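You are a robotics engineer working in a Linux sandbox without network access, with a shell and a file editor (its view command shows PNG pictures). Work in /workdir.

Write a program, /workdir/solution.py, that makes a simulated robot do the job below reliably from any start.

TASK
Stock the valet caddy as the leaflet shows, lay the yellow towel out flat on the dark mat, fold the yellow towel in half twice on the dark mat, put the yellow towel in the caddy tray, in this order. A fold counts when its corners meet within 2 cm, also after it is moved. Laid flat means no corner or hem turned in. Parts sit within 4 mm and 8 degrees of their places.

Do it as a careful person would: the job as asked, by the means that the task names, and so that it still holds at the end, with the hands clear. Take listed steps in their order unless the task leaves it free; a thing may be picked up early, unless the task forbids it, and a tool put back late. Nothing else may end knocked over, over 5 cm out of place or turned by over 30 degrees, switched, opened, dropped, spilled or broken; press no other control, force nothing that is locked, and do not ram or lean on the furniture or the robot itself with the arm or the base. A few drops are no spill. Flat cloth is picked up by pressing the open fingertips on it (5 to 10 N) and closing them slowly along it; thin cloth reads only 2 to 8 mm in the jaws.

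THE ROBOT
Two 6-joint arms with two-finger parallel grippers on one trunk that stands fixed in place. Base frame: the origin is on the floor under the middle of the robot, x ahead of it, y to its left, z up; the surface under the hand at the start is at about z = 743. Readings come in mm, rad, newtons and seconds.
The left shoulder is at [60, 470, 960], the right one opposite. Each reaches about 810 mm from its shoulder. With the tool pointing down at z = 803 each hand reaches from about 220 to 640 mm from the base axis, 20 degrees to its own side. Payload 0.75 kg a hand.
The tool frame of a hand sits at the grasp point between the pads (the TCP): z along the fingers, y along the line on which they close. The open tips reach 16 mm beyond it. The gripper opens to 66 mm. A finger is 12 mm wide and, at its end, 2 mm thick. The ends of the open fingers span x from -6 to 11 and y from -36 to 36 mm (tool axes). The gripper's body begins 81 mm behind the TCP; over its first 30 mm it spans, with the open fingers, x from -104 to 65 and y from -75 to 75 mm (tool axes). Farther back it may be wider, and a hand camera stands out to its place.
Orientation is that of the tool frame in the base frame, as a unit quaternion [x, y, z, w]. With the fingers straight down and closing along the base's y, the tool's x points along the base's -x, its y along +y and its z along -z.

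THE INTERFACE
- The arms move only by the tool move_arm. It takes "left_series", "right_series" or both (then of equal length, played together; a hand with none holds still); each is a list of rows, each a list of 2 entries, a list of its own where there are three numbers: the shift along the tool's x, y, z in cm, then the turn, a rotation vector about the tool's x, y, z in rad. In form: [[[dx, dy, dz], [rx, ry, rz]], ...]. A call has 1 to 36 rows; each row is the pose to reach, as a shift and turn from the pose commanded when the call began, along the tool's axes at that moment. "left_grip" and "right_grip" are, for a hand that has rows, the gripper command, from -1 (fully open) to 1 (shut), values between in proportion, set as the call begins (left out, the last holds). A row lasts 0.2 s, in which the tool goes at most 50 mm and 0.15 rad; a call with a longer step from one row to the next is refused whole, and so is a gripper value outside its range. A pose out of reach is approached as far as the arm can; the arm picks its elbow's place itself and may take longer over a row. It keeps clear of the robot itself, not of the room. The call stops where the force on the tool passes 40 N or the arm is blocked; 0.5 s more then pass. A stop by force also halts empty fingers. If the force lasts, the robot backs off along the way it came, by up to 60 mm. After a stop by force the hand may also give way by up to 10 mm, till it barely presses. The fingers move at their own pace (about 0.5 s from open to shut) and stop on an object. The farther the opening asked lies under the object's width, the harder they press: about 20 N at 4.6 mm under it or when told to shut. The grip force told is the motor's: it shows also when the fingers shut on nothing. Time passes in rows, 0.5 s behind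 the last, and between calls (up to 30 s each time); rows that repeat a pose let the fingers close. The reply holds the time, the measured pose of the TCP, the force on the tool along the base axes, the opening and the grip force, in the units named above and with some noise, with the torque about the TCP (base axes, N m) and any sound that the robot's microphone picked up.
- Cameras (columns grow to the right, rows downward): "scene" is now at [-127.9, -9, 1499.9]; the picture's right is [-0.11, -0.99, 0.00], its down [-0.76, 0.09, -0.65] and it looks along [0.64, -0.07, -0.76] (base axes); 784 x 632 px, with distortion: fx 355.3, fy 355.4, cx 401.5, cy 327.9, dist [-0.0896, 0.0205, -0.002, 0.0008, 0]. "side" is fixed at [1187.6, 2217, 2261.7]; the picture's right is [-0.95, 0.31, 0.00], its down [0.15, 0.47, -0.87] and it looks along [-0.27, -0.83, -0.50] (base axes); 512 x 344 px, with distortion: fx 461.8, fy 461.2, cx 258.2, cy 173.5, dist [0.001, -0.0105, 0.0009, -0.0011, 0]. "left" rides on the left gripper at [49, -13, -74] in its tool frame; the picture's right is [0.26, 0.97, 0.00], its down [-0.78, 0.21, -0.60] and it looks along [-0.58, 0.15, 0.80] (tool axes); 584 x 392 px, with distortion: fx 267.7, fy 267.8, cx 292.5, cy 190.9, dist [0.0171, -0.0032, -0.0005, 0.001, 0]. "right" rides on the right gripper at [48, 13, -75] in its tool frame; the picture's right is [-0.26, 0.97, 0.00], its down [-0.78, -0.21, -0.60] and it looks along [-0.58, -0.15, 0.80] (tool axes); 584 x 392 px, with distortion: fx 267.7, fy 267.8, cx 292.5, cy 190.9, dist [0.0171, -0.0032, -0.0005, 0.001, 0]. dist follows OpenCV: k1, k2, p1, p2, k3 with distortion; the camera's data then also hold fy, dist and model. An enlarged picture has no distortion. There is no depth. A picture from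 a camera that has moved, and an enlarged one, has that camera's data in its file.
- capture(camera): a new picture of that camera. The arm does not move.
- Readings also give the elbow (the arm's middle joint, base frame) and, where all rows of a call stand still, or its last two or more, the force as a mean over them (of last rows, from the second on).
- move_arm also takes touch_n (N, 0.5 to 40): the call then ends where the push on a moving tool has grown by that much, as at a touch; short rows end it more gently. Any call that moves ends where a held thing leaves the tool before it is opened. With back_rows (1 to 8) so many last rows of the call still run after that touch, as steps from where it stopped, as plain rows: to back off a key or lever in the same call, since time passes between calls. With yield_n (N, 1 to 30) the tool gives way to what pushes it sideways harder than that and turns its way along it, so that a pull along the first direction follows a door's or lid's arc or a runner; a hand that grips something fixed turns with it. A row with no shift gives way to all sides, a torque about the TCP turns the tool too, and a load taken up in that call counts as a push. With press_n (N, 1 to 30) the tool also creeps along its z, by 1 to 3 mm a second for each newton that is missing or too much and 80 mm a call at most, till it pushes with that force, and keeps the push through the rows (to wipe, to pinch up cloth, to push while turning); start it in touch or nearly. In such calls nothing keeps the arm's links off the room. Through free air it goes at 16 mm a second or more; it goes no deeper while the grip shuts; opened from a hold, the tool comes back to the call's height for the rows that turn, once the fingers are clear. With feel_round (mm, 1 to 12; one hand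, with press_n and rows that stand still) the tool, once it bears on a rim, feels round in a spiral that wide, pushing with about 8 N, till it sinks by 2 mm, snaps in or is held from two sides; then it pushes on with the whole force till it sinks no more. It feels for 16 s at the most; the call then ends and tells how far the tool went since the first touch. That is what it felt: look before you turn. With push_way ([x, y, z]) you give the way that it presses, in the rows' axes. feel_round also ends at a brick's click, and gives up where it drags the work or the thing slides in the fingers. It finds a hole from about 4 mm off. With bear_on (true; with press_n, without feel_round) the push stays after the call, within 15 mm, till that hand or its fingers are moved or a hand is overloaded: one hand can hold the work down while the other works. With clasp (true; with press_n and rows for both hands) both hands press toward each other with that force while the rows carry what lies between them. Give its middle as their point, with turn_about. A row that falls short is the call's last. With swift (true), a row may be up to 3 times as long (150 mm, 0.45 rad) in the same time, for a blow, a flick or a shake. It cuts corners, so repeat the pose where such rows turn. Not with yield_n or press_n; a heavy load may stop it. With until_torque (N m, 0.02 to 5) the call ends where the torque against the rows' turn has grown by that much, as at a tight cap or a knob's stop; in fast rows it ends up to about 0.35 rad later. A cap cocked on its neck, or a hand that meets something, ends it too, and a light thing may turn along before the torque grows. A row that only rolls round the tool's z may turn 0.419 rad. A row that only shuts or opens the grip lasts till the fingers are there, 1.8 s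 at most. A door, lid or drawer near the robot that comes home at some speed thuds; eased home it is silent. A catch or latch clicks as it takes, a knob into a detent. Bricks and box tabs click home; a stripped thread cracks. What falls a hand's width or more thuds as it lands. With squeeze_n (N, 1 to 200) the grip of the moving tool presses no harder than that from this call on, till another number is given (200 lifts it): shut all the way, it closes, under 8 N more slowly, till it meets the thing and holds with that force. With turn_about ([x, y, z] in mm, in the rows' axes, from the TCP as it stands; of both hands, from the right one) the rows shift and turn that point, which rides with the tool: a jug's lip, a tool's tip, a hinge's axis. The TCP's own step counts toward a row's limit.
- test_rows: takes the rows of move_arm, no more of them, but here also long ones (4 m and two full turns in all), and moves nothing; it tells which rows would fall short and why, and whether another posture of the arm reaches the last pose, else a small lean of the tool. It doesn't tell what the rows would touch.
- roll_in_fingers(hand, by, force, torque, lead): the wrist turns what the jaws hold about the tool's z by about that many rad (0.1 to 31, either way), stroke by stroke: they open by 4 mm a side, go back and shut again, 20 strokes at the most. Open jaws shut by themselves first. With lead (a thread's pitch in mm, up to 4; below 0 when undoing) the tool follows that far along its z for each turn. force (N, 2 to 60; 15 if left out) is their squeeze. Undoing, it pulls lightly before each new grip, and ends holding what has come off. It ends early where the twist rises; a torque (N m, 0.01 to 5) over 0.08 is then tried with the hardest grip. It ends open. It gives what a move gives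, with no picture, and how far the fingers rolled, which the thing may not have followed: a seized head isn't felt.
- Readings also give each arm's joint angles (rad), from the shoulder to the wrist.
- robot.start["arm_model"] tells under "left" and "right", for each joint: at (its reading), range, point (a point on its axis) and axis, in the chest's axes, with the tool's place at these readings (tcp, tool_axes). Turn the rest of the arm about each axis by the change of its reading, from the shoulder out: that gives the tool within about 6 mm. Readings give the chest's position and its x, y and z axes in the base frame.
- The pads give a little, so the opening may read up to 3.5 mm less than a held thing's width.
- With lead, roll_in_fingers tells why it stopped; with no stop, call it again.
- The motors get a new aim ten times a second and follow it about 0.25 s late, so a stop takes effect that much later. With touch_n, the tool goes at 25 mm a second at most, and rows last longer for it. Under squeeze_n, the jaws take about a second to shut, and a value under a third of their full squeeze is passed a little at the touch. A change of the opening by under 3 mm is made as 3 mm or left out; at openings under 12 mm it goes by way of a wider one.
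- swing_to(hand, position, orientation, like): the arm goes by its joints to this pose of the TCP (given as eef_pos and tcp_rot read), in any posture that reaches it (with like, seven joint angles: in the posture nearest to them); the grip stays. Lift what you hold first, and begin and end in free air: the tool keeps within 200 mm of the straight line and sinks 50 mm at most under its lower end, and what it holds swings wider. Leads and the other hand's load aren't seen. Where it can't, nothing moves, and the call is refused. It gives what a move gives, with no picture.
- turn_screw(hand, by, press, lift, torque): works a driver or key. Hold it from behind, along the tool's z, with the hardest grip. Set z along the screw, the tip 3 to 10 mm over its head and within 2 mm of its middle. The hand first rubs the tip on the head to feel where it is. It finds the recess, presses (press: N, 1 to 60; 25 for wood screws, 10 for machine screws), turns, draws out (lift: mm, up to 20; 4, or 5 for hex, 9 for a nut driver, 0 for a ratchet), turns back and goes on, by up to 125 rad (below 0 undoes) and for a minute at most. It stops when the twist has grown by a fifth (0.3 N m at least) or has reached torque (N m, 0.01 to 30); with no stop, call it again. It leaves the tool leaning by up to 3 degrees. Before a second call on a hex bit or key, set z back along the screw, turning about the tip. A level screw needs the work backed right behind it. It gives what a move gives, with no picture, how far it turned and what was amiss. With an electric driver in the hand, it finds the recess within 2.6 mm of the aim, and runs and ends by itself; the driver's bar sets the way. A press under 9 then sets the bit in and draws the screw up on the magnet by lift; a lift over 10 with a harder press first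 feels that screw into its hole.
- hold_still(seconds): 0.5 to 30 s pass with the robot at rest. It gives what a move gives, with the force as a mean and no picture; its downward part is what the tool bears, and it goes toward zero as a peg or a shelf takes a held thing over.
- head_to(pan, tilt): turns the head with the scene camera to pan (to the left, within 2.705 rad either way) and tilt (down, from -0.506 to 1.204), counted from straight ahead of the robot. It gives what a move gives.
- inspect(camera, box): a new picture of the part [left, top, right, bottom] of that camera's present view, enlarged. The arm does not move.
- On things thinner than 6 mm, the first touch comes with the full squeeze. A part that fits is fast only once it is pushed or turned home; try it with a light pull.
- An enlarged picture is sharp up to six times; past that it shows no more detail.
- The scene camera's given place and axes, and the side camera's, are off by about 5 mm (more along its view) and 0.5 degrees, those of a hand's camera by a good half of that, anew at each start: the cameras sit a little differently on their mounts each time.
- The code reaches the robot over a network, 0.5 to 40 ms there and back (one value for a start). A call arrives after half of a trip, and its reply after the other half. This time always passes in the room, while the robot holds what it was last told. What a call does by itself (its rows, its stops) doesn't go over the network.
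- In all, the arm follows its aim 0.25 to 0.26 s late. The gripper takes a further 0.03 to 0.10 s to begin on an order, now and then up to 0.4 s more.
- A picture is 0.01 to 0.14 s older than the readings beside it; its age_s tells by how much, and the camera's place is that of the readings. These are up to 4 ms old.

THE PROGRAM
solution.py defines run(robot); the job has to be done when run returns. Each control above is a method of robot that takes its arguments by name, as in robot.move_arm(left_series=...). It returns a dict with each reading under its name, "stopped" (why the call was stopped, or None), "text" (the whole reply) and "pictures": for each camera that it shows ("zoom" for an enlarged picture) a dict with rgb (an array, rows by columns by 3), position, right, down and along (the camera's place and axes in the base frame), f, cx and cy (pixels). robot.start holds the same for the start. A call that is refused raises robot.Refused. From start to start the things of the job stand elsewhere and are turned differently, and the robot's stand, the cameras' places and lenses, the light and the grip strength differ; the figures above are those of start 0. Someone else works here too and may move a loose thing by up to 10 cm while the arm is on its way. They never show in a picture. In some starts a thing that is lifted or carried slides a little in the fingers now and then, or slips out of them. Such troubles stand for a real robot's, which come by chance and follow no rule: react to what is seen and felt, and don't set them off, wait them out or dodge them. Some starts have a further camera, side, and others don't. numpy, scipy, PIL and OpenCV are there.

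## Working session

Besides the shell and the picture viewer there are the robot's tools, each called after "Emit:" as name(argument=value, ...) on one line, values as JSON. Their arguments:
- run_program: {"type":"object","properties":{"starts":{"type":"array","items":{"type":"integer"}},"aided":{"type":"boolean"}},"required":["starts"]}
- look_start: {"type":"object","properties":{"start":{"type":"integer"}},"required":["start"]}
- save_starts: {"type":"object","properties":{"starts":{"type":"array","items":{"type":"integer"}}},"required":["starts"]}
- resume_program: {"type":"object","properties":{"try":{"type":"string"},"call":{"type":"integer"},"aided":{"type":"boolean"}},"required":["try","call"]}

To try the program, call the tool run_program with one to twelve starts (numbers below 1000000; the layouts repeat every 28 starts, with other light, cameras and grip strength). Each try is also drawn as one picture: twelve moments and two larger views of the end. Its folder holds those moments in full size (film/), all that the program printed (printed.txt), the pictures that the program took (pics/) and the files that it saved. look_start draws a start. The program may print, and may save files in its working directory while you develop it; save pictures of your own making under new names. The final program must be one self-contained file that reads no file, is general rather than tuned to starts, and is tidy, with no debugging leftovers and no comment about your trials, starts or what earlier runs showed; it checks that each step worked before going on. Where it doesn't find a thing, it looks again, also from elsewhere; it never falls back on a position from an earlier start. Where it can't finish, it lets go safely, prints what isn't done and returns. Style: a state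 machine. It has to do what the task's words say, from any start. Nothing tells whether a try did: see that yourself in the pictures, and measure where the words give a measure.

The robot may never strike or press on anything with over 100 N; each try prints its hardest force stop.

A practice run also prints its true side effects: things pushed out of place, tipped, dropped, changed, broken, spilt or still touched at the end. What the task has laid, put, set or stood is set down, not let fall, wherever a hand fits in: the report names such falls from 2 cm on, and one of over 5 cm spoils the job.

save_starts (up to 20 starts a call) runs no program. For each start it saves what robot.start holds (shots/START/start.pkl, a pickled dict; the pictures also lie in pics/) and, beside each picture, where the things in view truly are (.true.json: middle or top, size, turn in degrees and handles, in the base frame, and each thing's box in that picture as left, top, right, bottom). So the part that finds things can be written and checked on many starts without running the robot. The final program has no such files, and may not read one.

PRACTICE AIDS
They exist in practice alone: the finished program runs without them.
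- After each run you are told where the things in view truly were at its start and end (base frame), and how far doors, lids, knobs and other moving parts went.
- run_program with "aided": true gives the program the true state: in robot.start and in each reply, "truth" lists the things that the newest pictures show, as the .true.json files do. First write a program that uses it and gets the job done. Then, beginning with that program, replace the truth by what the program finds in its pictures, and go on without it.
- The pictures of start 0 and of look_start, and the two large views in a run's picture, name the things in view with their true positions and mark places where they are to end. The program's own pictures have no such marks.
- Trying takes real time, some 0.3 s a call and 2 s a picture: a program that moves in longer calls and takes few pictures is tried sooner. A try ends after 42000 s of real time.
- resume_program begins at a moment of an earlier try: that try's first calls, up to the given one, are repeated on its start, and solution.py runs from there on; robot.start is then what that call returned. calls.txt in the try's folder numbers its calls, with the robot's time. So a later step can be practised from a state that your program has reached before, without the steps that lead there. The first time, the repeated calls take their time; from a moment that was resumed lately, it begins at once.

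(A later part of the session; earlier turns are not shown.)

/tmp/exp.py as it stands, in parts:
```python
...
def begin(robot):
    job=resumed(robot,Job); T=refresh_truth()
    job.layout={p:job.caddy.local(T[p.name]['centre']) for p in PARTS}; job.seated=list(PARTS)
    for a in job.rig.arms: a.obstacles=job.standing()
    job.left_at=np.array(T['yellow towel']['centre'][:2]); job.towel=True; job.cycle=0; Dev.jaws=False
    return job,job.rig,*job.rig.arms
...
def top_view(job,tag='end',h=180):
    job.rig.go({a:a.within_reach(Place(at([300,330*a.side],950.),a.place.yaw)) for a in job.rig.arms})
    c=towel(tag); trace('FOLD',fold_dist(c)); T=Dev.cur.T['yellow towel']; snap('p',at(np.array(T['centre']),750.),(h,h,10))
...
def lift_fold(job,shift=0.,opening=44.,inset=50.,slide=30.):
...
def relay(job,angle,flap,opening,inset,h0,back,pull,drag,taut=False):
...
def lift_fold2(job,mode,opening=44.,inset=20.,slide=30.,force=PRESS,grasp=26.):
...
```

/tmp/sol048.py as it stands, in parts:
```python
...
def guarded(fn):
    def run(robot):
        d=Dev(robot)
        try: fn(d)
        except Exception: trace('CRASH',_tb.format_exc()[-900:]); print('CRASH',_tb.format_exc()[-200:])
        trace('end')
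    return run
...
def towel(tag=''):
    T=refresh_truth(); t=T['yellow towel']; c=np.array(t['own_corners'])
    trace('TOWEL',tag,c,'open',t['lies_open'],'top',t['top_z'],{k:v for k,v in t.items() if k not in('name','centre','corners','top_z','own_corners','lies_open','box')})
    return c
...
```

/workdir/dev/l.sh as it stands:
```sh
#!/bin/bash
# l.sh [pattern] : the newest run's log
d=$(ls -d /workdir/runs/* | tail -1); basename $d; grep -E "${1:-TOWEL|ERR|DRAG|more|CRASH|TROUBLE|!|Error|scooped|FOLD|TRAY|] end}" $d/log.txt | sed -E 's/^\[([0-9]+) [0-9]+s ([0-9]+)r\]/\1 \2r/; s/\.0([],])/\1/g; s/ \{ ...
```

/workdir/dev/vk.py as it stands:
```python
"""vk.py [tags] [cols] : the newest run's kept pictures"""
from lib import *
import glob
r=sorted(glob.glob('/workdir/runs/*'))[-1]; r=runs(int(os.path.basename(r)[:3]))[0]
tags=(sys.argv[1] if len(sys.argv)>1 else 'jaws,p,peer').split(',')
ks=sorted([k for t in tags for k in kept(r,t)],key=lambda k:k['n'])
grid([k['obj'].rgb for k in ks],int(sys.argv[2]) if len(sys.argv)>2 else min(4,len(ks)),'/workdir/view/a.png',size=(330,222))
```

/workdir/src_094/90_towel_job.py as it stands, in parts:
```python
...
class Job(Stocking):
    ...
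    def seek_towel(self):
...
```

```bash
cd /workdir; cat src/60_towel.py; cat exp/x.py; cat exp/x7.py exp/x8.py; cat exp/full.py; cat dev/x.sh dev/r.sh dev/b.sh
```

```text
# ---------------------------------------------------------------- seeing the towel

SIDE = 314.0
FRINGE = 3.0        # the towel's outline shows this far beyond its hems
WHOLE, HALF = SIDE + 2 * FRINGE, SIDE / 2 + 2 * FRINGE
CLOTH_Z = MAT_Z + 1.5
FAR_LEFT, NEAR_LEFT, NEAR_RIGHT, FAR_RIGHT = range(4)
SQUARE = np.array([[1, 1], [-1, 1], [-1, -1], [1, -1]])


@dataclass
class Corner:
    """A point of the towel's outline, the ways of its two edges, how far these run straight,
    and how little it looks like a single square corner lying flat."""
    point: np.ndarray
    ways: np.ndarray
    runs: np.ndarray
    flaw: float

    @property
    def inward(self):
        return unit(self.ways.sum(0))


def fit_line(points):
    """A point on the line through some points, and its way from the first to the last."""
    middle = points.mean(0)
    way = np.linalg.svd(points - middle, full_matrices=False)[2][0]
    return middle, way * np.sign(way @ (points[-1] - points[0]))


def crossing(first, second):
    (a, u), (b, v) = first, second
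    return a + u * ((b - a) @ across(v)) / (u @ across(v) + 1e-9)


class Outline:
    """The towel from above, pieced together from views, on a grid of 1 mm around a point."""

    def __init__(self, views, around, reach=420):
        self.views = views
        self.low = np.round(around[:2]) - reach
        grid = at(plan_grid(self.low, self.low + 2 * reach, 1.0), CLOTH_Z)
        total, weights = np.zeros(grid.shape[:2] + (2,)), np.zeros(grid.shape[:2])
        for view in views:
            rays = grid - view.origin
            steep = -unit(rays)[..., 2]
            weight = view.sees(grid) * (steep > 0.6) * (400 * steep / length(rays)) ** 6
            layers = np.dstack([likeness(view.rgb, "yellow"), view.rgb[..., 0] / towel_red(view)])
            total += weight[..., None] * view.sample(layers, grid)
            weights += weight
        yellow, self.shade = np.moveaxis(total / (weights[..., None] + 1e-9), -1, 0)
        self.seen = weights > 0
        labels, count = ndimage.label(grown(shrunk(blurred(yellow, 1.0) > 0.5, 2), 4))
        sizes = np.bincount(labels.ravel(), minlength=2)[1:]
        self.mask = ndimage.binary_fill_holes((labels == sizes.argmax() + 1) & (blurred(yellow, 1.0) > 0.5))
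        self.area = float(self.mask.sum())
        self.border = np.zeros((0, 2))
        if self.area > 4000:
            contours = cv2.findContours(self.mask.astype(np.uint8), cv2.RETR_EXTERNAL, cv2.CHAIN_APPROX_NONE)[0]
            points = ndimage.gaussian_filter1d(max(contours, key=len)[:, 0, ::-1].astype(float), 1.5, axis=0, mode="wrap")
            run = np.r_[0, np.cumsum(length(np.diff(points, axis=0)))]
            self.border = self.low + np.stack([np.interp(np.arange(run[-1]), run, c) for c in points.T], -1)

    def value(self, image, points):
        return pick(image, (np.asarray(points)[..., :2] - self.low)[..., ::-1])

    @property
    def middle(self):
        return self.low + np.argwhere(self.mask).mean(0)

    def box(self):
        """The least rectangle around the outline: its frame, turned least, and its size."""
        middle, size, degrees = cv2.minAreaRect(self.border.astype(np.float32))
        quarters = round(degrees / 90)
        return Frame(np.array(middle), math.radians(degrees - 90 * quarters)), np.roll(size, quarters)

    def quad(self):
        """Where the lines of its four edges meet: far left, near left, near right, far right."""
        frame, size = self.box()
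        local, lines = frame.local(self.border) / (size / 2), []
        for axis, sign in ((0, 1), (1, 1), (0, -1), (1, -1)):
            edge = (sign * local[:, axis] > 0.6) & (np.abs(local[:, 1 - axis]) < 0.6)
            if edge.sum() < 20:
                raise Trouble("the towel has no four edges")
            lines.append(fit_line(self.border[edge][np.argsort(local[edge, 1 - axis])]))
        return np.array([crossing(lines[i], lines[(i + 1) % 4]) for i in range(4)])

    def sides(self):
        """The lengths of its left, near, right and far edge."""
        corners = self.quad()
        return length(np.roll(corners, -1, 0) - corners)

    def raggedness(self, numbers=(0, 1, 2, 3), within=math.inf):
        """How far the outline and the lines of its four edges part at the most, within some
        distance of some of its corners."""
        corners = self.quad()
        ideal = np.linspace(corners, np.roll(corners, 1, 0), 160).reshape(-1, 2)
        gaps = length(ideal[:, None] - self.border)
        near = length(np.vstack([ideal, self.border])[:, None] - corners[list(numbers)]).min(1) < within
        return float(np.r_[gaps.min(1), gaps.min(0)][near].max())

    def hem(self, first, second):
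        """Two of its corners, measured each by itself, and the way from the edge between them inward."""
        quad = self.quad()
        along = unit(quad[second] - quad[first])
        inward = across(along) * np.sign((quad.mean(0) - quad[first]) @ across(along))
        corners = [self.corner_near(quad[first], [inward, along]), self.corner_near(quad[second], [inward, -along])]
        if any(corner is None for corner in corners):
            raise Trouble("a corner of the towel is not to be seen")
        return corners, inward

    def measures(self, sides, under, over, ragged):
        """Whether it is four-sided, with its sides so little under and over some lengths."""
        try:
            excess = self.sides() - sides
        except Trouble:
            return False
        trace('measures', self.quad().mean(0), self.box()[0].yaw, excess, 'rag', self.raggedness(), 'area', self.area / SIDE ** 2)  # dev
        return excess.min() > -under and excess.max() < over and self.raggedness() < ragged

    def cut_off(self):
        """The points of the border beyond which nothing was seen."""
        return self.border[self.value(grown(~self.seen, 6), self.border) > 0.5]

    def edge_points(self):
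        """The points of the border at which the towel was seen to end."""
        return self.border[self.value(grown(~self.seen, 4), self.border) < 0.5]

    def corner_near(self, guess, ways):
        """The corner near a guess from which two edges run along these ways; None if it is not seen."""
        ways = np.array(ways)
        local = (self.edge_points() - guess) @ ways.T
        local = local[length(local) < 100]
        if len(local) < 30:
            return None
        offsets = local - local[local.sum(1).argmin()]
        edges = [(along > 8) & (along < 45) & (out < along) for out, along in (offsets.T, offsets.T[::-1])]
        if min(edge.sum() for edge in edges) < 6:
            return None
        return guess + [np.median(local[edge, axis]) for axis, edge in enumerate(edges)] @ ways

    def corners(self):
        """The outline's points, the most like a flat corner first."""
        border = self.border
        before, after = (unit(np.roll(border, k, 0) - border) for k in (22, -22))
        sharp = (before * after).sum(1) - 2 * (self.value(self.mask, border + 8 * unit(before + after)) < 0.5)
        peaks = np.nonzero((sharp == ndimage.maximum_filter1d(sharp, 41, mode="wrap")) & (sharp > -0.7))[0]
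        creases = length(np.dstack(np.gradient(blurred(self.shade, 1.5)))) * shrunk(self.mask, 6)
        found = []
        for peak in peaks:
            arms = [border[(peak + sign * np.arange(5, int(SIDE) + 20)) % len(border)] for sign in (1, -1)]
            lines = [fit_line(arm[:35]) for arm in arms]
            ways = np.array([way for _, way in lines])
            point = crossing(*lines)
            blunt = length(point - border[peak])
            if blunt > 25:
                point = border[peak]
            sector = point + np.linspace(0, 45, 23)[:, None, None] * unit(np.linspace(*ways, 15))
            crease = np.percentile(self.value(creases, sector), 95)
            unseen = self.value(grown(~self.seen, 6), sector).max()
            parts = [abs(ways[0] @ ways[1]) / 0.25, max(blunt - 2.5, 0) / 3, crease / 0.012, 9 * unseen]
            found.append(Corner(point, ways, np.array([straight_run(point, arm) for arm in arms]), float(length(parts))))
            found[-1].parts = parts  # dev
        return sorted(found, key=lambda corner: corner.flaw)

    def hems(self):
        """Each edge that runs a whole side's length from corner to corner: its flaw, its corners
        from left to right as seen from outside, and the way from it inward."""
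        for first, second in itertools.permutations(self.corners(), 2):
            along = unit(second.point - first.point)
            inward, short = across(along), abs(length(second.point - first.point) - WHOLE)
            if short < 50 and min(first.inward @ unit(inward + along), second.inward @ unit(inward - along)) > 0.85:
                bulge = length(np.linspace(first.point, second.point, 60)[:, None] - self.border).min(1).max()
                yield first.flaw + second.flaw + (short + bulge) / 8, (first.point, second.point), inward

    def lacks(self, laid):
        """Where the towel falls short of a whole square: spots on the square's rim, each with the way
        outward and by how much. Its far hem was laid last if laid is 1, its near hem if it is -1;
        the corners count only once that hem is out."""
        frame, size = self.box()
        square, steps = Frame(frame.world([laid * (WHOLE - size[0]) / 2, 0]), frame.yaw), np.arange(-10.0, 150.0)
        for spots, ways, least in (([[laid, 0.82], [laid, -0.82], [laid, 0]], [[laid, 0]] * 3, 9), (SQUARE, SQUARE, 12)):
            spots, ways = square.world(np.array(spots) * WHOLE / 2), unit(square.world(ways) - square.origin)
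            lacks = steps[(self.value(self.mask, spots - steps[:, None, None] * ways) > 0.5).argmax(0)]
            trace('lacks', lacks)  # dev
            if lacks.max() > least:
                return [entry for entry in zip(spots, ways, lacks) if entry[2] > least]
        return []

    def is_flat(self):
        """Whether the whole towel shows, with no corner or hem turned in."""
        return (self.measures(WHOLE, 20, 10, 12.5) and self.area > 0.995 * SIDE ** 2
                and sum(flaw < 6 for flaw, _, _ in self.hems()) == 4)


def straight_run(start, points):
    """How far a row of points keeps to a straight line from its start."""
    for count in range(len(points), 10, -5):
        offsets = points[:count] - start
        if np.abs(offsets @ across(unit(offsets[-1]))).max() < 2 + 0.03 * count:
            return float(length(offsets[-1]))
    return 0.0


def towel_red(view):
    """The red of the towel where it is well lit."""
    reds = view.rgb[..., 0][likeness(view.rgb, "yellow") > 0.5]
    return float(np.percentile(reds, 70)) if len(reds) > 50 else 200.0


def glance(rig, arm, target):
    """The towel's outline near a point, as one hand sees it from two sides."""
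    views = []
    places = arm.viewpoints(at(target, CLOTH_Z), 330, HOVER_Z + 20)
    for place in [place for place in places if hands_apart(place, rig.other(arm).place) > 40][:2]:
        rig.travel(arm, place, height=HOVER_Z + 40, opening=FULL_OPENING, pause=2)
        views.append(rig.look(arm))
    keep('scan', views, around=target)  # dev
    outline = Outline(views, target)
    if len(outline.border) == 0:
        raise Trouble("the towel is not where it was laid")
    return outline


def peer(rig, arm, corner, outward, slant):
    """An enlarged view of a corner from outside, in which the edges of its layers show."""
    target, azimuth = at(corner - 20 * outward, CLOTH_Z), arm.azimuth(corner)
    for roll, lean in itertools.product((0.0, 0.6, -0.6, 1.2, -1.2), slant - np.array([0.0, 0.15, 0.3, 0.45])):
        yaw = azimuth + wrap(bearing(-outward) + roll - azimuth)
        place = arm.aimed(target, 240, yaw, -lean * outward - 0.33 * heading(yaw))
        if arm.reaches(place) and clearance(place, FULL_OPENING, arm.obstacles) > 15:
            rig.travel(arm, place, height=HOVER_Z, opening=FULL_OPENING, pause=2)
            return rig.enlarge(arm, rig.look(arm), at(target[:2] + 60 * heading(np.arange(6)), CLOTH_Z))
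    raise Trouble("a corner of the towel is not to be seen")


def scan(rig, arms, around, distance=430.0):
    """Looks down on the towel near a point till its whole outline has been seen."""
    views, target, used = [], np.array(around[:2], float), Counter()
    for _ in range(6):
        arm = min(arms, key=lambda arm: length(target - arm.shoulder[:2]))
        places = arm.viewpoints(at(target, CLOTH_Z), distance, HOVER_Z + 40)
        if not places:
            break
        if rig.other(arm) in arms:
            rig.rest(rig.other(arm))
        key = tuple(np.round(target / 80))
        rig.travel(arm, places[used[key] % len(places)], height=HOVER_Z + 40, opening=FULL_OPENING, pause=2)
        used[key] += 1
        views.append(rig.look(arm))
        outline = Outline(views, around)
        gaps = outline.cut_off()
        if len(gaps) == 0:
            keep('scan', views, around=around)  # dev
            return outline
        farthest = gaps[length(gaps - outline.middle).argmax()]
        target = gaps[length(gaps - farthest) < 120].mean(0)
    keep('scan', views, around=around)  # dev
    raise Trouble("the towel is not to be seen whole")


def begin(robot):
    job=resumed(robot,Job); T=refresh_truth()
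    job.layout={p:job.caddy.local(T[p.name]['centre']) for p in PARTS}; job.seated=list(PARTS)
    for a in job.rig.arms: a.obstacles=job.standing()
    job.left_at=np.array(T['yellow towel']['centre'][:2]); job.towel=True; job.cycle=0; Dev.jaws=False
    return job,job.rig,*job.rig.arms
def VARIANT(job): return 0
def top_view(job,tag='end',h=180):
    job.rig.go({a:a.within_reach(Place(at([300,330*a.side],950.),a.place.yaw)) for a in job.rig.arms})
    c=towel(tag); trace('FOLD',fold_dist(c)); T=Dev.cur.T['yellow towel']; snap('p',at(np.array(T['centre']),750.),(h,h,10))
def pinch2(rig,places,opening):
    for arm in places: rig.rest(arm)
    hover(rig,places,opening)
    for arm,place in places.items():
        press_down(rig,arm,place,opening); a=arm.place.tip; close_on(rig,arm); trace('ERR pinch',a-place.tip,arm.place.tip-place.tip,arm.width)
def lift_fold(job,shift=0.,opening=44.,inset=50.,slide=30.):
    rig=job.rig; L,R=rig.arms; q=job.towel.quad(); mids=[(q[0]+q[1])/2,(q[2]+q[3])/2]; line=unit(mids[0]-mids[1]); inward=-across(line)
    places={a:pinch_place(a,m-a.side*inset*line+shift*inward,inward,CLOTH_Z,-math.pi/2) for a,m in zip(rig.arms,mids)}
    for arm in places: rig.rest(arm)
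    hover(rig,places,opening)
    for arm,place in places.items(): press_down(rig,arm,place,opening)
    trace('ERR landed',*[a.place.tip-p.tip for a,p in places.items()],*[a.place.lean for a in places])
    rig.press(dict.fromkeys(rig.arms,STILL),PRESS,rows=4)
    rig.press(dict.fromkeys(rig.arms,STILL),PRESS,rows=7,opening=0.,squeeze_n=16)
    trace('ERR shut',*[a.place.tip-p.tip for a,p in places.items()],L.width,R.width); towel('held')
    end = job.free_near([DECK_X + 112 + SIDE / 2, min(-85, job.mat.origin[1] + MAT_HALF[1] - SIDE / 2 + 12)], 2 * HEM_GRASP)
    track = laying(end, -LEFTWARD, SIDE / 2 - opening/2, slide, 12.0); job.left_at=end+SIDE/6*LEFTWARD
    width=hoist(rig,STILL,track[0],wrap(math.pi/2-bearing(inward)),{L:.25}); towel('hung'); snap('p', track[0] - 70 * UP, (170, 120, 80)); trace('ERR',L.width,R.width)
    lead(rig, abreast(rig, track[1:], width, -AHEAD), speed=70); towel('laid')
    let_lie(rig, dict.fromkeys(rig.arms, -LEFTWARD)); job.withdraw()
def relay(job,angle,flap,opening,inset,h0,back,pull,drag,taut=False):
    rig=job.rig; corners,inward=job.towel.hem(NEAR_LEFT,NEAR_RIGHT); places={}; outs={}
    for arm,c in zip(rig.arms,corners):
        along=-arm.side*across(inward); d=math.cos(angle)*inward+math.sin(angle)*along; n=along if angle<.5 else inward
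        places[arm]=pinch_place(arm,c+FRINGE*(inward+along)+(flap+opening/2)*d+inset*n,d,CLOTH_Z-.5*(flap<0),-arm.side*(math.pi/2-angle),dip=.033*(flap<0))
        outs[arm]=-math.cos(angle)*AHEAD+arm.side*math.sin(angle)*LEFTWARD
    pinch2(rig,places,opening); towel('held')
    middle=job.on_mat_near(EASY_REACH); job.left_at=middle; g=(flap+opening)*math.cos(angle)+inset*(angle>1)
    track=laying(middle-(SIDE/2-g-drag)*AHEAD,-AHEAD,SIDE-g,50.,h0)
    width=hoist(rig,inward,at([EASY_REACH[0],middle[1]],track[0,2]),-bearing(inward))
    if taut: width=stretch(rig,SIDE-HEM_INSET)
    snap('p',at(between_hands(rig),930.),(40,170,170))
    lead(rig,abreast(rig,track[:1],width),pause=4); lead(rig,abreast(rig,track[1:],width),speed=110)
    see=lambda t:(towel(t),snap('p',at(between_hands(rig),760.),(70,180,30)))
    see('low')
    rig.go({a:a.place.with_tip(at(a.place.tip[:2]-back*w,CLOTH_Z+6)) for a,w in outs.items()},speed=50,pause=1)
    for a in outs: land(rig,a)
    see('landed')
    for o in np.linspace(0,opening,3)[1:]: rig.press({a:(opening/4+3)*w for a,w in outs.items()},PRESS,rows=4,opening=o)
    rig.press({a:pull*w-drag*AHEAD for a,w in outs.items()},PRESS-2,rows=4+int((pull+drag)/12)); trace('ERR',span(rig))
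    lift_off(rig,outs)
def lift_fold2(job,mode,opening=44.,inset=20.,slide=30.,force=PRESS,grasp=26.):
    rig=job.rig; L,R=rig.arms; q=job.towel.quad(); mids=[(q[0]+q[1])/2,(q[2]+q[3])/2]; line=unit(mids[0]-mids[1]); inward=-across(line)
    if mode=='pinch':
        places={a:pinch_place(a,m-a.side*inset*line,inward,MAT_Z+3,math.pi/2,t) for a,m,t in zip(rig.arms,mids,(0.,.42))}; tilts={R:.42}
    else:
        places={L:scoop_place(L,mids[0]-(FRINGE+grasp)*line,-line,MAT_Z,2,0.,grasp=grasp),R:pinch_place(R,mids[1]+12*line,inward,MAT_Z+3,-math.pi/2,.42)}; tilts={R:-.42}
    trace('ERR apart',hands_apart(*places.values()))
    for arm in places: rig.rest(arm)
    hover(rig,places,opening)
    if mode=='pinch':
        for arm,place in places.items(): press_down(rig,arm,place,opening)
        for a in rig.arms: rig.press({a:STILL},force,rows=7,opening=0.,squeeze_n=16)
    else:
        press_down(rig,R,places[R],opening); scoop(rig,L,places[L],-line,2,grasp); rig.press({R:STILL},force,rows=4); close_on(rig,R)
    trace('ERR shut',*[a.place.tip-p.tip for a,p in places.items()],L.width,R.width); towel('held')
    end=np.array([345.,between_hands(rig)[1]]); track=laying(end,-AHEAD,SIDE/2-10,slide,14.); width=span(rig); job.left_at=end+60*AHEAD
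    lead(rig,abreast(rig,[at(between_hands(rig),track[0,2]),track[0]],width),tilts=tilts,speed=100,pause=3); towel('hung'); snap('p',track[0]-70*UP,(60,120,90)); trace('ERR',L.width,R.width)
    lead(rig,abreast(rig,track[1:],width),tilts=tilts,speed=70); towel('laid')
    let_lie(rig,dict.fromkeys(rig.arms,-AHEAD)); job.withdraw()
def main(robot):
    job,rig,L,R=begin(robot); job.seek_towel()
    lift_fold(job,shift=4.); job.seek_towel(); towel('strip'); lift_fold2(job,'pinch',force=10.); top_view(job,h=110)
run=guarded(main)
def ok(rig,places):
    call={}
    for arm,place in places.items():
        origin,axes,_=arm.forward(arm.joints+arm.lag); rows=[]
        for p in (place.shifted([0,150*arm.side,40]),place):
            j=arm.solve(p,slack=0.1)
            if j is None: return 'r'
            tcp,tool,_=arm.forward(j); rows.append([(axes.T@(tcp-origin)/10).tolist(),turn_of(axes.T@tool).tolist()])
        call[arm.name+'_series']=rows
    t=rig.robot.test_rows(**call)['text']
    if 'fall short' not in t: return '.'
    if 'other arm' in t: return 'A'
    if len(seen)<2: seen.append(1); trace('MSG',t[:300].replace('\n',' '))
    return 'x'
seen=[]
def main(robot):
    job,rig,L,R=begin(robot)
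    def P(x,y,yaw,t): return Place(np.zeros(3),yaw,t*heading(yaw)*np.sign(math.cos(yaw))).with_tip(np.array([x,y,752.]))
    ds=range(130,69,-10); trace('MAP',list(ds))
    for ny,t,fy,ft,dy in [(0,.3,0,0,0),(0,.45,0,0,0),(0,.6,0,0,0),(0,.75,0,0,0),(-.3,.6,0,0,0),(-.6,.6,0,0,0),(0,.6,0,.15,0),(0,.6,.3,0,0),(0,.6,-.3,0,0),(0,.6,0,0,30),(-math.pi,.45,0,0,0),(-math.pi,.6,0,0,0),(0,.6,math.pi,0,0)]:
        trace('MAP',ny,t,fy,ft,dy,''.join(ok(rig,{L:P(440-d,-30+dy,ny,t),R:P(440,-30,fy,ft)}) for d in ds),[round(hands_apart(P(440-d,-30+dy,ny,t),P(440,-30,fy,ft))) for d in ds])
run=guarded(main)
def VARIANT(job): return (int(abs(job.rig.left.offsets[0]) * 1e7) + 5 * getattr(job, 'cycle', 0)) % 120
BUDGET = 6000
def examine(job,arm,tag,feel=True):
    rig=job.rig; c=np.array(refresh_truth()['yellow towel']['own_corners'])
    try:
        if fold_dist(c).max()>70: return
        q=job.towel.quad(); n=length(q-c[:,:2].mean(0)).argmin(); outs=[unit(q[n]-q[n-s]) for s in (1,3)]; out=unit(sum(outs))
        rig.rest(rig.other(arm))
        for way,slant in ((out,0.),(out,.6),(unit(3*outs[0]+outs[1]),.7),(unit(outs[0]+3*outs[1]),.7))[:4 if feel else 1]:
            with suppress(Trouble):
                v=peer(rig,arm,q[n],way,slant); refresh_truth(); keep('peer',v,p=q[n],outward=way,outs=outs,slant=slant,stage=tag)
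    except Trouble as t: trace('no examine',t)
def run_job(job, state):
    job.cycle = 0
    while True:
        try:
            if state is State.DONE: job.cycle += 1; state = State.FIND_TOWEL
            if _time.time() - Dev.cur.t0 > BUDGET - {State.DRAW_OUT:2100,State.SPREAD:1200,State.FOLD_ONCE:600}.get(state,0) and state.value < State.STOW.value: return
            trace('==', state.name)
            if job.caddy: save_job(job)
            state = getattr(job, state.name.lower())()
        except Exception as trouble:
            trace('TROUBLE' if isinstance(trouble, Trouble) else 'CRASH', trouble if isinstance(trouble, Trouble) else _tb.format_exc()[-700:].replace('\n', ' '))
            job.failures[state] += 1
            if sum(job.failures.values()) > 20: return
            try: job.let_go()
            except Trouble as t: trace('TROUBLE letting go', t); job.rig.stay(job.rig.arms, 3, opening=40.)
            if state.value >= State.FOLD_ONCE.value: job.cycle += 1
            if state.value >= State.FIND_TOWEL.value or job.failures[State.FIND_PARTS] >= 2:
                state = State.FIND_TOWEL; job.feet = {}
            elif state in (State.HAND_OVER, State.SEAT_PART, State.CHECK_STOCK):
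                state = State.FIND_CADDY
def main(robot): run_job(Job(robot),State.CALIBRATE)
run=guarded(main)
#!/bin/bash
# x.sh RUN CALL exp : builds a resumed experiment
cd /workdir/dev; python3 mkres.py $1:$2; cd ..; dev/b.sh res x $3; date
#!/bin/bash
cd /workdir; date +%T; dev/l.sh "${1:-TOWEL|ERR|FOLD}|CRASH|Trouble|Error" | sed 's/\.00\?\b//g' | cut -d' ' -f3- | cut -c1-170; cd dev; python3 vk.py ${2:-p} 4
#!/bin/bash
# b.sh exp1 exp2 ... : concatenates experiments and builds
cd /workdir; rm -f /tmp/exp.py; for f in "$@"; do cat exp/$f.py >> /tmp/exp.py; done; python3 dev/build.py /tmp/exp.py
```

```bash
cd /workdir; cat > exp/x7.py <<'E'
def main(robot):
    job,rig,L,R=begin(robot); job.seek_towel()
    lift_fold(job,shift=0.); job.seek_towel(); towel('strip'); lift_fold2(job,'scoop',force=6.); top_view(job,h=110)
run=guarded(main)
E
dev/x.sh 094_start230 456 x7; cat src/80_stock.py | sed -n 1,60p
```

```text
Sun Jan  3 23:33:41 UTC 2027
# ---------------------------------------------------------------- the job

class State(Enum):
    CALIBRATE = auto()
    READ_LEAFLET = auto()
    FIND_CADDY = auto()
    FIND_PARTS = auto()
    NEXT_PART = auto()
    HAND_OVER = auto()
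    SEAT_PART = auto()
    CHECK_STOCK = auto()
    FIND_TOWEL = auto()
    DRAW_OUT = auto()
    DOUBLE = auto()
    TAKE_SECOND = auto()
    OPEN_OUT = auto()
    IRON = auto()
    SPREAD = auto()
    FOLD_ONCE = auto()
    TURN_TOWEL = auto()
    FOLD_AGAIN = auto()
    STOW = auto()
    CHECK_TRAY = auto()
    DONE = auto()


class Stocking:
    """The states that find the bench's things and stock the caddy."""

    def __init__(self, robot):
        self.rig = Rig(robot)
        self.first_views = [View(picture) for name, picture in robot.start["pictures"].items() if name != "side"]
        self.failures = Counter()
        self.mat = self.caddy = self.layout = self.part = None
        self.feet = {}          # where the parts stand that are not yet in the caddy
        self.seated = []

    def standing(self, but=None):
        loose = [(part.shape, foot) for part, foot in self.feet.items() if part is not but]
        return loose + [(part.shape, self.seat_of(part)) for part in self.seated]

    def seat_of(self, part):
        return at(self.caddy.world(self.layout[part]), HOLE_Z)

    def level_at(self, xy):
        return MAT_Z if np.all(np.abs(self.mat.local(xy)) < MAT_HALF) else BENCH_Z

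    def looks(self, arm, targets, distance, turn=0):
        """Views down on some points; each further turn takes them from another side."""
        views = []
        for target in targets:
            places = arm.viewpoints(target, distance, HOVER_Z + 40)
            if places:
                self.rig.travel(arm, places[turn % len(places)], height=HOVER_Z + 40,
                                opening=FULL_OPENING, pause=2)
                views.append(self.rig.look(arm))
        return views

    def calibrate(self):
        rig, turn = self.rig, self.failures[State.CALIBRATE]
```

Emit:
resume_program(try="094_start230", call=456, aided=true)

```text
start 230: the program ran to its end; ended at 857 s after 74 calls; force stops 0; side effects: none; picture: runs/097_start230/film.png
truly, at the start (base frame, mm): valet caddy middle [467.0, -399.0, 760.0], turned -69.0 degrees; glass cleaner bottle middle [425.0, 508.0, 800.0], turned -137.0 degrees; wax bottle middle [380.0, 303.0, 800.0], turned -114.0 degrees; wheel cleaner bottle middle [337.0, 534.0, 800.0], turned 111.0 degrees; touch-up paint stick middle [298.0, 329.0, 782.0], turned 84.0 degrees; lacquer stick middle [251.0, 454.0, 782.0], turned -164.0 degrees; door seal stick middle [250.0, 288.0, 782.0], turned 157.0 degrees; lock oil stick middle [332.0, 416.0, 782.0], turned 85.0 degrees; yellow towel middle [593.0, 409.0, 760.0], its own corners [[589.0, 421.0, 743.0], [666.0, 361.0, 750.0], [615.0, 404.0, 771.0], [452.0, 466.0, 741.0]], 27% lying open; dark mat top [435.0, 40.0, 743.0], turned -90.0 degrees; caddy tray top [411.0, -420.0, 744.0], turned -69.0 degrees; valet leaflet middle [758.0, -6.0, 873.0], turned -88.0 degrees
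truly, at the end (base frame, mm): valet caddy middle [467.0, -399.0, 760.0], turned -69.0 degrees; glass cleaner bottle middle [562.0, -290.0, 808.0], turned -54.0 degrees; wax bottle middle [585.0, -354.0, 808.0], turned 159.0 degrees; wheel cleaner bottle middle [609.0, -419.0, 808.0], turned 43.0 degrees; touch-up paint stick middle [503.0, -303.0, 790.0], turned 38.0 degrees; lacquer stick middle [521.0, -351.0, 790.0], turned 162.0 degrees; door seal stick middle [540.0, -400.0, 790.0], turned 164.0 degrees; lock oil stick middle [557.0, -446.0, 790.0], turned 32.0 degrees; yellow towel middle [404.0, -21.0, 749.0], its own corners [[439.0, 69.0, 744.0], [464.0, 66.0, 755.0], [496.0, 48.0, 744.0], [446.0, 48.0, 744.0]], 27% lying open; dark mat top [435.0, 40.0, 743.0], turned -90.0 degrees; caddy tray top [411.0, -420.0, 744.0], turned -69.0 degrees
```

```bash
cd /workdir; dev/r.sh
```

```text
23:39:47
097_start230
ERR landed [2.51,-1.38,0.54] [2.48,1.14,0.79] [0,-0] [-0,0.01]
ERR shut [1.83,-2.41,0.34] [0.4,2.46,0.63] 2.20 2.20
TOWEL held [[565,174,749],[563,-135,757],[290,-144,744],[282,169,744]] open 0.90 top 764
TOWEL hung [[283,78,764],[588,73,772],[590,52,765],[285,55,768]] open 0.11 top 920
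ERR 2.20 2.20
TOWEL laid [[282,55,751],[588,43,770],[598,48,744],[284,53,747]] open 0.47 top 787
TOWEL strip [[282,55,751],[588,43,770],[598,48,745],[284,53,747]] open 0.50 top 770
ERR apart 51.17
ERR shut [-1.1,-22.5,12.3] [4.7,2.7,7.3] 2.80 4
TOWEL held [[296,33,751],[573,51,758],[585,57,744],[288,33,749]] open 0.43 top 773
TOWEL hung [[492,68,792],[546,67,814],[543,51,781],[498,62,787]] open 0.12 top 932
ERR 2.80 4
TOWEL laid [[439,69,744],[464,65,756],[495,48,744],[445,48,744]] open 0.27 top 777
TOWEL end [[439,69,744],[464,66,755],[496,48,744],[446,48,744]] open 0.27 top 777
FOLD [27,61,22,38,28,50]
```

View /workdir/view/a.png

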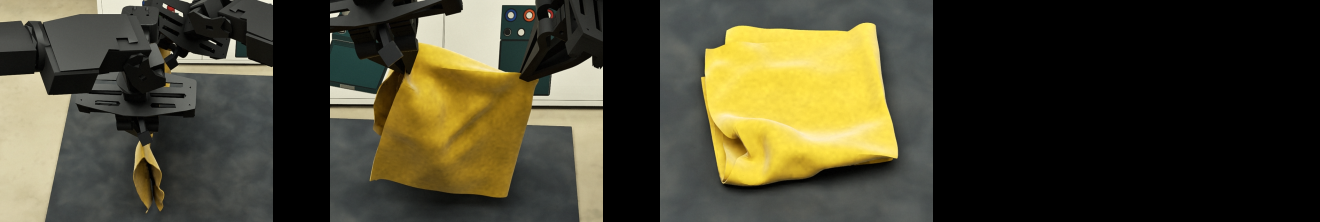

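```bash
cd /workdir; python3 dev/uv.py 094 | cut -c1-200; cat dev/uv.py
```

```text
230@456 rough 2-1(22,-2,-3) 3-4(-4,-5,13) fold1 2-1(25,-6,-2) 3-4(6,0,10) turned 2-1(10,6,5) 3-4(-3,-3,8) held 2-1(10,6,5) 3-4(1,0,11) 
   placed (-24,3,-1) (-13,-22,23) (-15,-22,12) 
   rough (-25,3,0) (-5,0,2) (-12,-13,7) 
   fold2 (-24,3,0) (-3,8,-2) (-12,-9,5) 
   held3 (-23,3,-1) (-3,7,-1) (-12,-10,5) 
   in (-56,-49,-2) (3,-2,2) (-6,-18,11) 
   tray (-57,-49,-3) (4,-2,1) (-5,-17,6)
246@795 rough 2-1(-4,1,15) 3-4(-14,1,12) fold1 2-1(7,-4,13) 3-4(-1,6,15) turned 2-1(-7,2,11) 3-4(-13,1,17) held 2-1(-3,-3,11) 3-4(-10,-7,11) 
   placed (13,2,-10) (-3,-24,12) (7,-30,0) 
   rough (14,0,-8) (10,1,-3) (15,-18,8) 
   fold2 (18,-1,-3) (21,2,-4) (27,-8,2) 
   held3 (17,-1,-6) (19,1,-6) (26,-11,-8) 
   in (21,-13,-8) (10,-12,-2) (15,-15,6) 
   tray (20,-13,-8) (10,-12,-2) (15,-15,6)
"""uv.py RUN [starts]: corner offsets per step. u toward the open long side, v toward the open end (outward positive)"""
import sys,re,glob,numpy as np,math
run=sys.argv[1]; starts=sys.argv[2:] or sorted((d.split('start')[1] for d in glob.glob(f'/workdir/runs/{run}_start*')),key=int)
f=lambda d:'(%d,%d,%d)'%tuple(np.round(d)) if len(d)==3 else '(%d,%d)'%tuple(np.round(d))
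for s in starts:
    order=None; out=[]; laid=None; frame=0; st=''
    for l in open(f'/workdir/runs/{run}_start{s}/log.txt'):
        if '== ' in l: st=l.split('== ')[1].strip()
        if 'LAID' in l: laid=float(l.split()[-2])
        if 'FRAME' in l: frame=float(l.split()[-1])
        if 'TROUBLE' in l and order is not None: out.append('!'+l.split('TROUBLE')[1].strip()[:40])
        m=re.search(r'TOWEL (\S+) (\[\[.*?\]\])',l)
        if '== FOLD_ONCE' in l:
            d=c[:,:2]-c[:,:2].mean(0); order=[int((d@w).argmax()) for w in ([1,-1],[-1,-1],[-1,1],[1,1])]; out.append('\n'+s+'@'+l[1:].split()[0]); laid=None; frame=0
        if '== FIND_TOWEL' in l: order=None
        if not m: continue
        c=np.array(eval(m[2])); tag=m[1]
        if order is None: continue
        L=c[order]
        if np.linalg.norm(L[0]-L[1])>100: continue
        if np.linalg.norm(L[0]-L[3])>120:
            if tag not in('rough','fold1','turned','matched','held'): continue
            v=(L[0]-L[3])[:2]; v/=np.linalg.norm(v); u=np.array([-v[1],v[0]]); R=np.array([[*u,0],[*v,0],[0,0,1]])
            out.append(f'{tag} 2-1{f(R@(L[1]-L[0]))} 3-4{f(R@(L[2]-L[3])*[1,-1,1])}')
        else:
            if tag in('hang4',): continue
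            a=laid if tag in('in','tray','felt_tray','tidied') else frame
            R=np.array([[-math.sin(a),math.cos(a),0],[math.cos(a),math.sin(a),0],[0,0,1]])
            out.append(f'\n   {tag} '+' '.join(f(R@(p-L[1])) for p in L[[0,2,3]]))
    if out: print(' '.join(out).lstrip('\n'))
```

```bash
cd /workdir; ls runs | sed 's/_start.*//' | sort | uniq -c | awk '$1>3' | tail -12; for r in 089 081; do python3 dev/uv.py $r | cut -c1-200 | grep -v -E 'placed|held3|   in ' | head -60; done
```

```text
      4 011
      6 012
      6 016
      6 018
      6 019
     12 040
     12 044
     12 046
     12 047
     12 048
     12 089
     12 094
200@533 rough 2-1(0,-2,15) 3-4(9,-10,16) fold1 2-1(7,-6,10) 3-4(11,-4,9) !the hands would meet 
200@912 rough 2-1(8,0,13) 3-4(13,-7,3) fold1 2-1(5,-2,9) 3-4(8,-4,0) !the hands would meet
205@553 rough 2-1(8,-2,-4) 3-4(-4,-17,15) fold1 2-1(8,-3,-3) 3-4(0,-21,15) !the hands would meet !letting go the towel slipped out of the  
205@820 rough 2-1(-5,5,13) 3-4(13,2,14) fold1 2-1(-8,1,12) 3-4(13,-1,8) !the hands would meet
206@777 rough 2-1(-7,-11,15) 3-4(-1,5,14) fold1 2-1(0,-7,7) 3-4(0,5,11) !the hands would meet
212@457 rough 2-1(4,-10,13) 3-4(7,1,8) fold1 2-1(8,-10,8) 3-4(8,2,7) !the hands would meet 
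212@870 rough 2-1(27,-7,8) 3-4(18,-3,10) fold1 2-1(25,-7,4) 3-4(25,-2,0) turned 2-1(24,13,4) 3-4(19,3,2) held 2-1(24,13,4) 3-4(19,3,12) 
   rough (-22,-5,-6) (-9,18,2) (-27,-15,7) 
   fold2 (-23,-5,-3) (-10,20,2) (-27,-9,4) 
   felt_mat (-24,-5,-3) (-14,27,1) (-28,-4,3) 
   tray (-13,0,1) (10,26,0) (8,26,23) 
   felt_tray (-13,1,2) (11,26,0) (12,30,15) !the towel does not lie folded in the tra
215@444 rough 2-1(-6,-1,15) 3-4(-3,2,14) fold1 2-1(-1,-4,11) 3-4(7,1,11) turned 2-1(-6,0,10) 3-4(-3,1,8) held 2-1(-6,0,10) 3-4(2,4,0) 
   rough (2,-2,-4) (-7,7,10) (-15,-9,9) 
   fold2 (1,-2,-3) (-7,11,7) (-19,-7,4) 
   felt_mat (5,-7,-2) (-6,11,6) (-18,-8,5) 
   tray (-10,-16,-4) (2,-2,7) (9,-22,3) 
   felt_tray (-10,-16,-3) (3,1,6) (10,-19,4)
219@529 rough 2-1(-10,0,13) 3-4(12,-17,2) fold1 2-1(0,0,12) 3-4(12,-15,0) turned 2-1(-10,5,7) 3-4(14,-12,-1) held 2-1(-10,6,7) 3-4(6,-1,2) 
   rough (8,-7,-2) (2,3,16) (-4,-7,12) 
   fold2 (7,-6,-2) (2,8,3) (-4,5,4) 
   felt_mat (7,-7,-2) (3,8,2) (-3,6,4) 
   tray (5,-12,-2) (19,-6,0) (19,-6,2) 
   felt_tray (5,-13,-1) (19,-6,1) (21,-7,3)
```

```bash
cd /workdir; cat > exp/x7.py <<'E'
def main(robot):
    job,rig,L,R=begin(robot); job.seek_towel()
    relay(job,math.pi/2,15.,34.,9.,14.,0.,12.,10.); top_view(job); job.seek_towel()
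    relay(job,0.,16.,44.,26.,55.,30.,10.,25.,True); top_view(job)
run=guarded(main)
E
dev/x.sh 094_start230 456 x7
```

```text
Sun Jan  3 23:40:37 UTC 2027
```

Emit:
resume_program(try="094_start230", call=456, aided=true)

```text
start 230: the program ran to its end; ended at 785 s after 28 calls; force stops 0; side effects: valet towel is still touched; picture: runs/098_start230/film.png
truly, at the start (base frame, mm): valet caddy middle [467.0, -399.0, 760.0], turned -69.0 degrees; glass cleaner bottle middle [425.0, 508.0, 800.0], turned -137.0 degrees; wax bottle middle [380.0, 303.0, 800.0], turned -114.0 degrees; wheel cleaner bottle middle [337.0, 534.0, 800.0], turned 111.0 degrees; touch-up paint stick middle [298.0, 329.0, 782.0], turned 84.0 degrees; lacquer stick middle [251.0, 454.0, 782.0], turned -164.0 degrees; door seal stick middle [250.0, 288.0, 782.0], turned 157.0 degrees; lock oil stick middle [332.0, 416.0, 782.0], turned 85.0 degrees; yellow towel middle [593.0, 409.0, 760.0], its own corners [[589.0, 421.0, 743.0], [666.0, 361.0, 750.0], [615.0, 404.0, 771.0], [452.0, 466.0, 741.0]], 27% lying open; dark mat top [435.0, 40.0, 743.0], turned -90.0 degrees; caddy tray top [411.0, -420.0, 744.0], turned -69.0 degrees; valet leaflet middle [758.0, -6.0, 873.0], turned -88.0 degrees
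truly, at the end (base frame, mm): valet caddy middle [467.0, -399.0, 760.0], turned -69.0 degrees; glass cleaner bottle middle [562.0, -290.0, 808.0], turned -54.0 degrees; wax bottle middle [585.0, -354.0, 808.0], turned 159.0 degrees; wheel cleaner bottle middle [609.0, -419.0, 808.0], turned 43.0 degrees; touch-up paint stick middle [503.0, -303.0, 790.0], turned 38.0 degrees; lacquer stick middle [521.0, -351.0, 790.0], turned 162.0 degrees; door seal stick middle [540.0, -400.0, 790.0], turned 164.0 degrees; lock oil stick middle [557.0, -446.0, 790.0], turned 32.0 degrees; yellow towel middle [362.0, -88.0, 878.0], its own corners [[454.0, 26.0, 747.0], [338.0, -170.0, 807.0], [323.0, -114.0, 1064.0], [325.0, -172.0, 806.0]], 21% lying open; dark mat top [435.0, 40.0, 743.0], turned -90.0 degrees; caddy tray top [411.0, -420.0, 744.0], turned -69.0 degrees
CRASH ^^^^^^^^^^^^^^^^^^^^^^^^^^^^^^^^^^^^^^^^^^^
  File "solution.py", line 1672, in lead
    raise Trouble("the towel slipped out of the fingers")
<run_path>.Trouble: the towel slipped out of the fingers
```

```bash
cd /workdir; dev/r.sh
```

```text
23:42:52
098_start230
ERR pinch [0.92,-0.43,0.29] [0.6,0.1,10] 0
ERR pinch [0.95,0.98,1.1] [2.9,1.6,9.2] 2.50
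TOWEL held [[580,174,749],[582,-135,757],[275,-127,744],[265,162,744]] open 0.97 top 764
CRASH Traceback (most recent call last):
  raise Trouble("the towel slipped out of the fingers")
towel slipped out of the fingersTraceback (most recent call last):
  File "/workdir/dev/vk.py", line 7, in <module>
    grid([k['obj'].rgb for k in ks],int(sys.argv[2]) if len(sys.argv)>2 else min(4,len(ks)),'/workdir/view/a.png',size=(330,222))
    ~~~~^^^^^^^^^^^^^^^^^^^^^^^^^^^^^^^^^^^^^^^^^^^^^^^^^^^^^^^^^^^^^^^^^^^^^^^^^^^^^^^^^^^^^^^^^^^^^^^^^^^^^^^^^^^^^^^^^^^^^^^^^
  File "/workdir/dev/common.py", line 29, in grid
    cv2.imwrite(path,np.vstack([np.hstack(out[i:i+cols]) for i in range(0,len(out),cols)])[:,:,::-1])
                     ~~~~~~~~~^^^^^^^^^^^^^^^^^^^^^^^^^^^^^^^^^^^^^^^^^^^^^^^^^^^^^^^^^^^^
    return _nx.concatenate(arrs, 0, dtype=dtype, casting=casting)
           ~~~~~~~~~~~~~~~^^^^^^^^^^^^^^^^^^^^^^^^^^^^^^^^^^^^^^^
ValueError: need at least one array to concatenate
```

View /workdir/view/a.png

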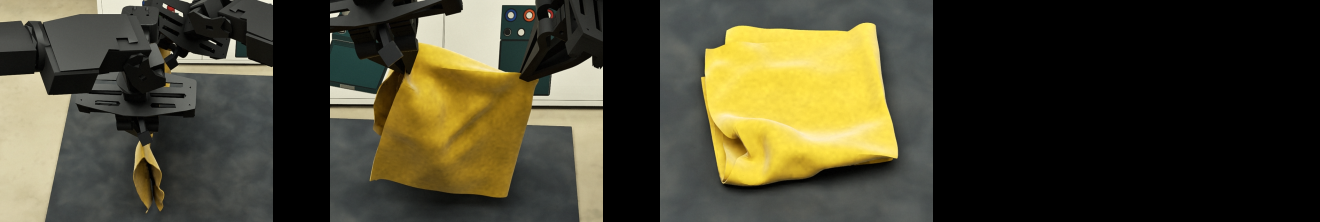

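```bash
cd /workdir; sed -i 's/relay(job,math.pi\/2,15.,34.,9.,14.,0.,12.,10.)/relay(job,math.pi\/2,14.,44.,13.,14.,0.,12.,10.)/' exp/x7.py
dev/x.sh 094_start230 456 x7
```

```text
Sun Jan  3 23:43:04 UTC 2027
```

Emit:
resume_program(try="094_start230", call=456, aided=true)

```text
start 230: the program ran to its end; ended at 896 s after 99 calls; force stops 0; side effects: none; picture: runs/099_start230/film.png
truly, at the start (base frame, mm): valet caddy middle [467.0, -399.0, 760.0], turned -69.0 degrees; glass cleaner bottle middle [425.0, 508.0, 800.0], turned -137.0 degrees; wax bottle middle [380.0, 303.0, 800.0], turned -114.0 degrees; wheel cleaner bottle middle [337.0, 534.0, 800.0], turned 111.0 degrees; touch-up paint stick middle [298.0, 329.0, 782.0], turned 84.0 degrees; lacquer stick middle [251.0, 454.0, 782.0], turned -164.0 degrees; door seal stick middle [250.0, 288.0, 782.0], turned 157.0 degrees; lock oil stick middle [332.0, 416.0, 782.0], turned 85.0 degrees; yellow towel middle [593.0, 409.0, 760.0], its own corners [[589.0, 421.0, 743.0], [666.0, 361.0, 750.0], [615.0, 404.0, 771.0], [452.0, 466.0, 741.0]], 27% lying open; dark mat top [435.0, 40.0, 743.0], turned -90.0 degrees; caddy tray top [411.0, -420.0, 744.0], turned -69.0 degrees; valet leaflet middle [758.0, -6.0, 873.0], turned -88.0 degrees
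truly, at the end (base frame, mm): valet caddy middle [467.0, -399.0, 760.0], turned -69.0 degrees; glass cleaner bottle middle [562.0, -290.0, 808.0], turned -54.0 degrees; wax bottle middle [585.0, -354.0, 808.0], turned 159.0 degrees; wheel cleaner bottle middle [609.0, -419.0, 808.0], turned 43.0 degrees; touch-up paint stick middle [503.0, -303.0, 790.0], turned 38.0 degrees; lacquer stick middle [521.0, -351.0, 790.0], turned 162.0 degrees; door seal stick middle [540.0, -400.0, 790.0], turned 164.0 degrees; lock oil stick middle [557.0, -446.0, 790.0], turned 32.0 degrees; yellow towel middle [432.0, 14.0, 747.0], its own corners [[581.0, 173.0, 748.0], [576.0, -135.0, 756.0], [302.0, -148.0, 750.0], [290.0, 155.0, 744.0]], 86% lying open; dark mat top [435.0, 40.0, 743.0], turned -90.0 degrees; caddy tray top [411.0, -420.0, 744.0], turned -69.0 degrees
```

```bash
cd /workdir; dev/r.sh
```

```text
23:51:24
099_start230
ERR pinch [2.03,-2.55,0.6] [2.8,-5.7,9.6] 2.50
ERR pinch [0.46,0.58,1.29] [-0.4,4.9,10.4] 2.50
TOWEL held [[578,175,748],[577,-135,757],[271,-118,744],[264,148,744]] open 0.95 top 768
TOWEL low [[542,167,747],[557,-131,756],[281,-113,745],[290,121,744]] open 0.83 top 774
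TOWEL landed [[542,167,747],[557,-131,756],[280,-116,744],[287,120,743]] open 0.83 top 773
ERR 282.93
TOWEL end [[542,167,747],[557,-131,756],[280,-142,744],[292,148,744]] open 0.86 top 773
FOLD [299,405,251,277,385,290]
ERR pinch [0.69,0.72,1.21] [1.1,-0.9,10.3] 2.50
ERR pinch [1.28,3.12,1.24] [2.3,3.8,11.6] 3.40
TOWEL held [[542,167,746],[551,-130,756],[310,-142,757],[297,162,744]] open 0.78 top 776
TOWEL low [[582,173,748],[576,-135,756],[355,-151,793],[349,157,786]] open 0.73 top 832
TOWEL landed [[581,173,748],[576,-135,756],[380,-150,753],[359,155,749]] open 0.67 top 768
ERR 261.44
TOWEL end [[581,173,748],[576,-135,756],[302,-148,750],[290,155,744]] open 0.86 top 769
FOLD [308,425,292,274,407,303]
```

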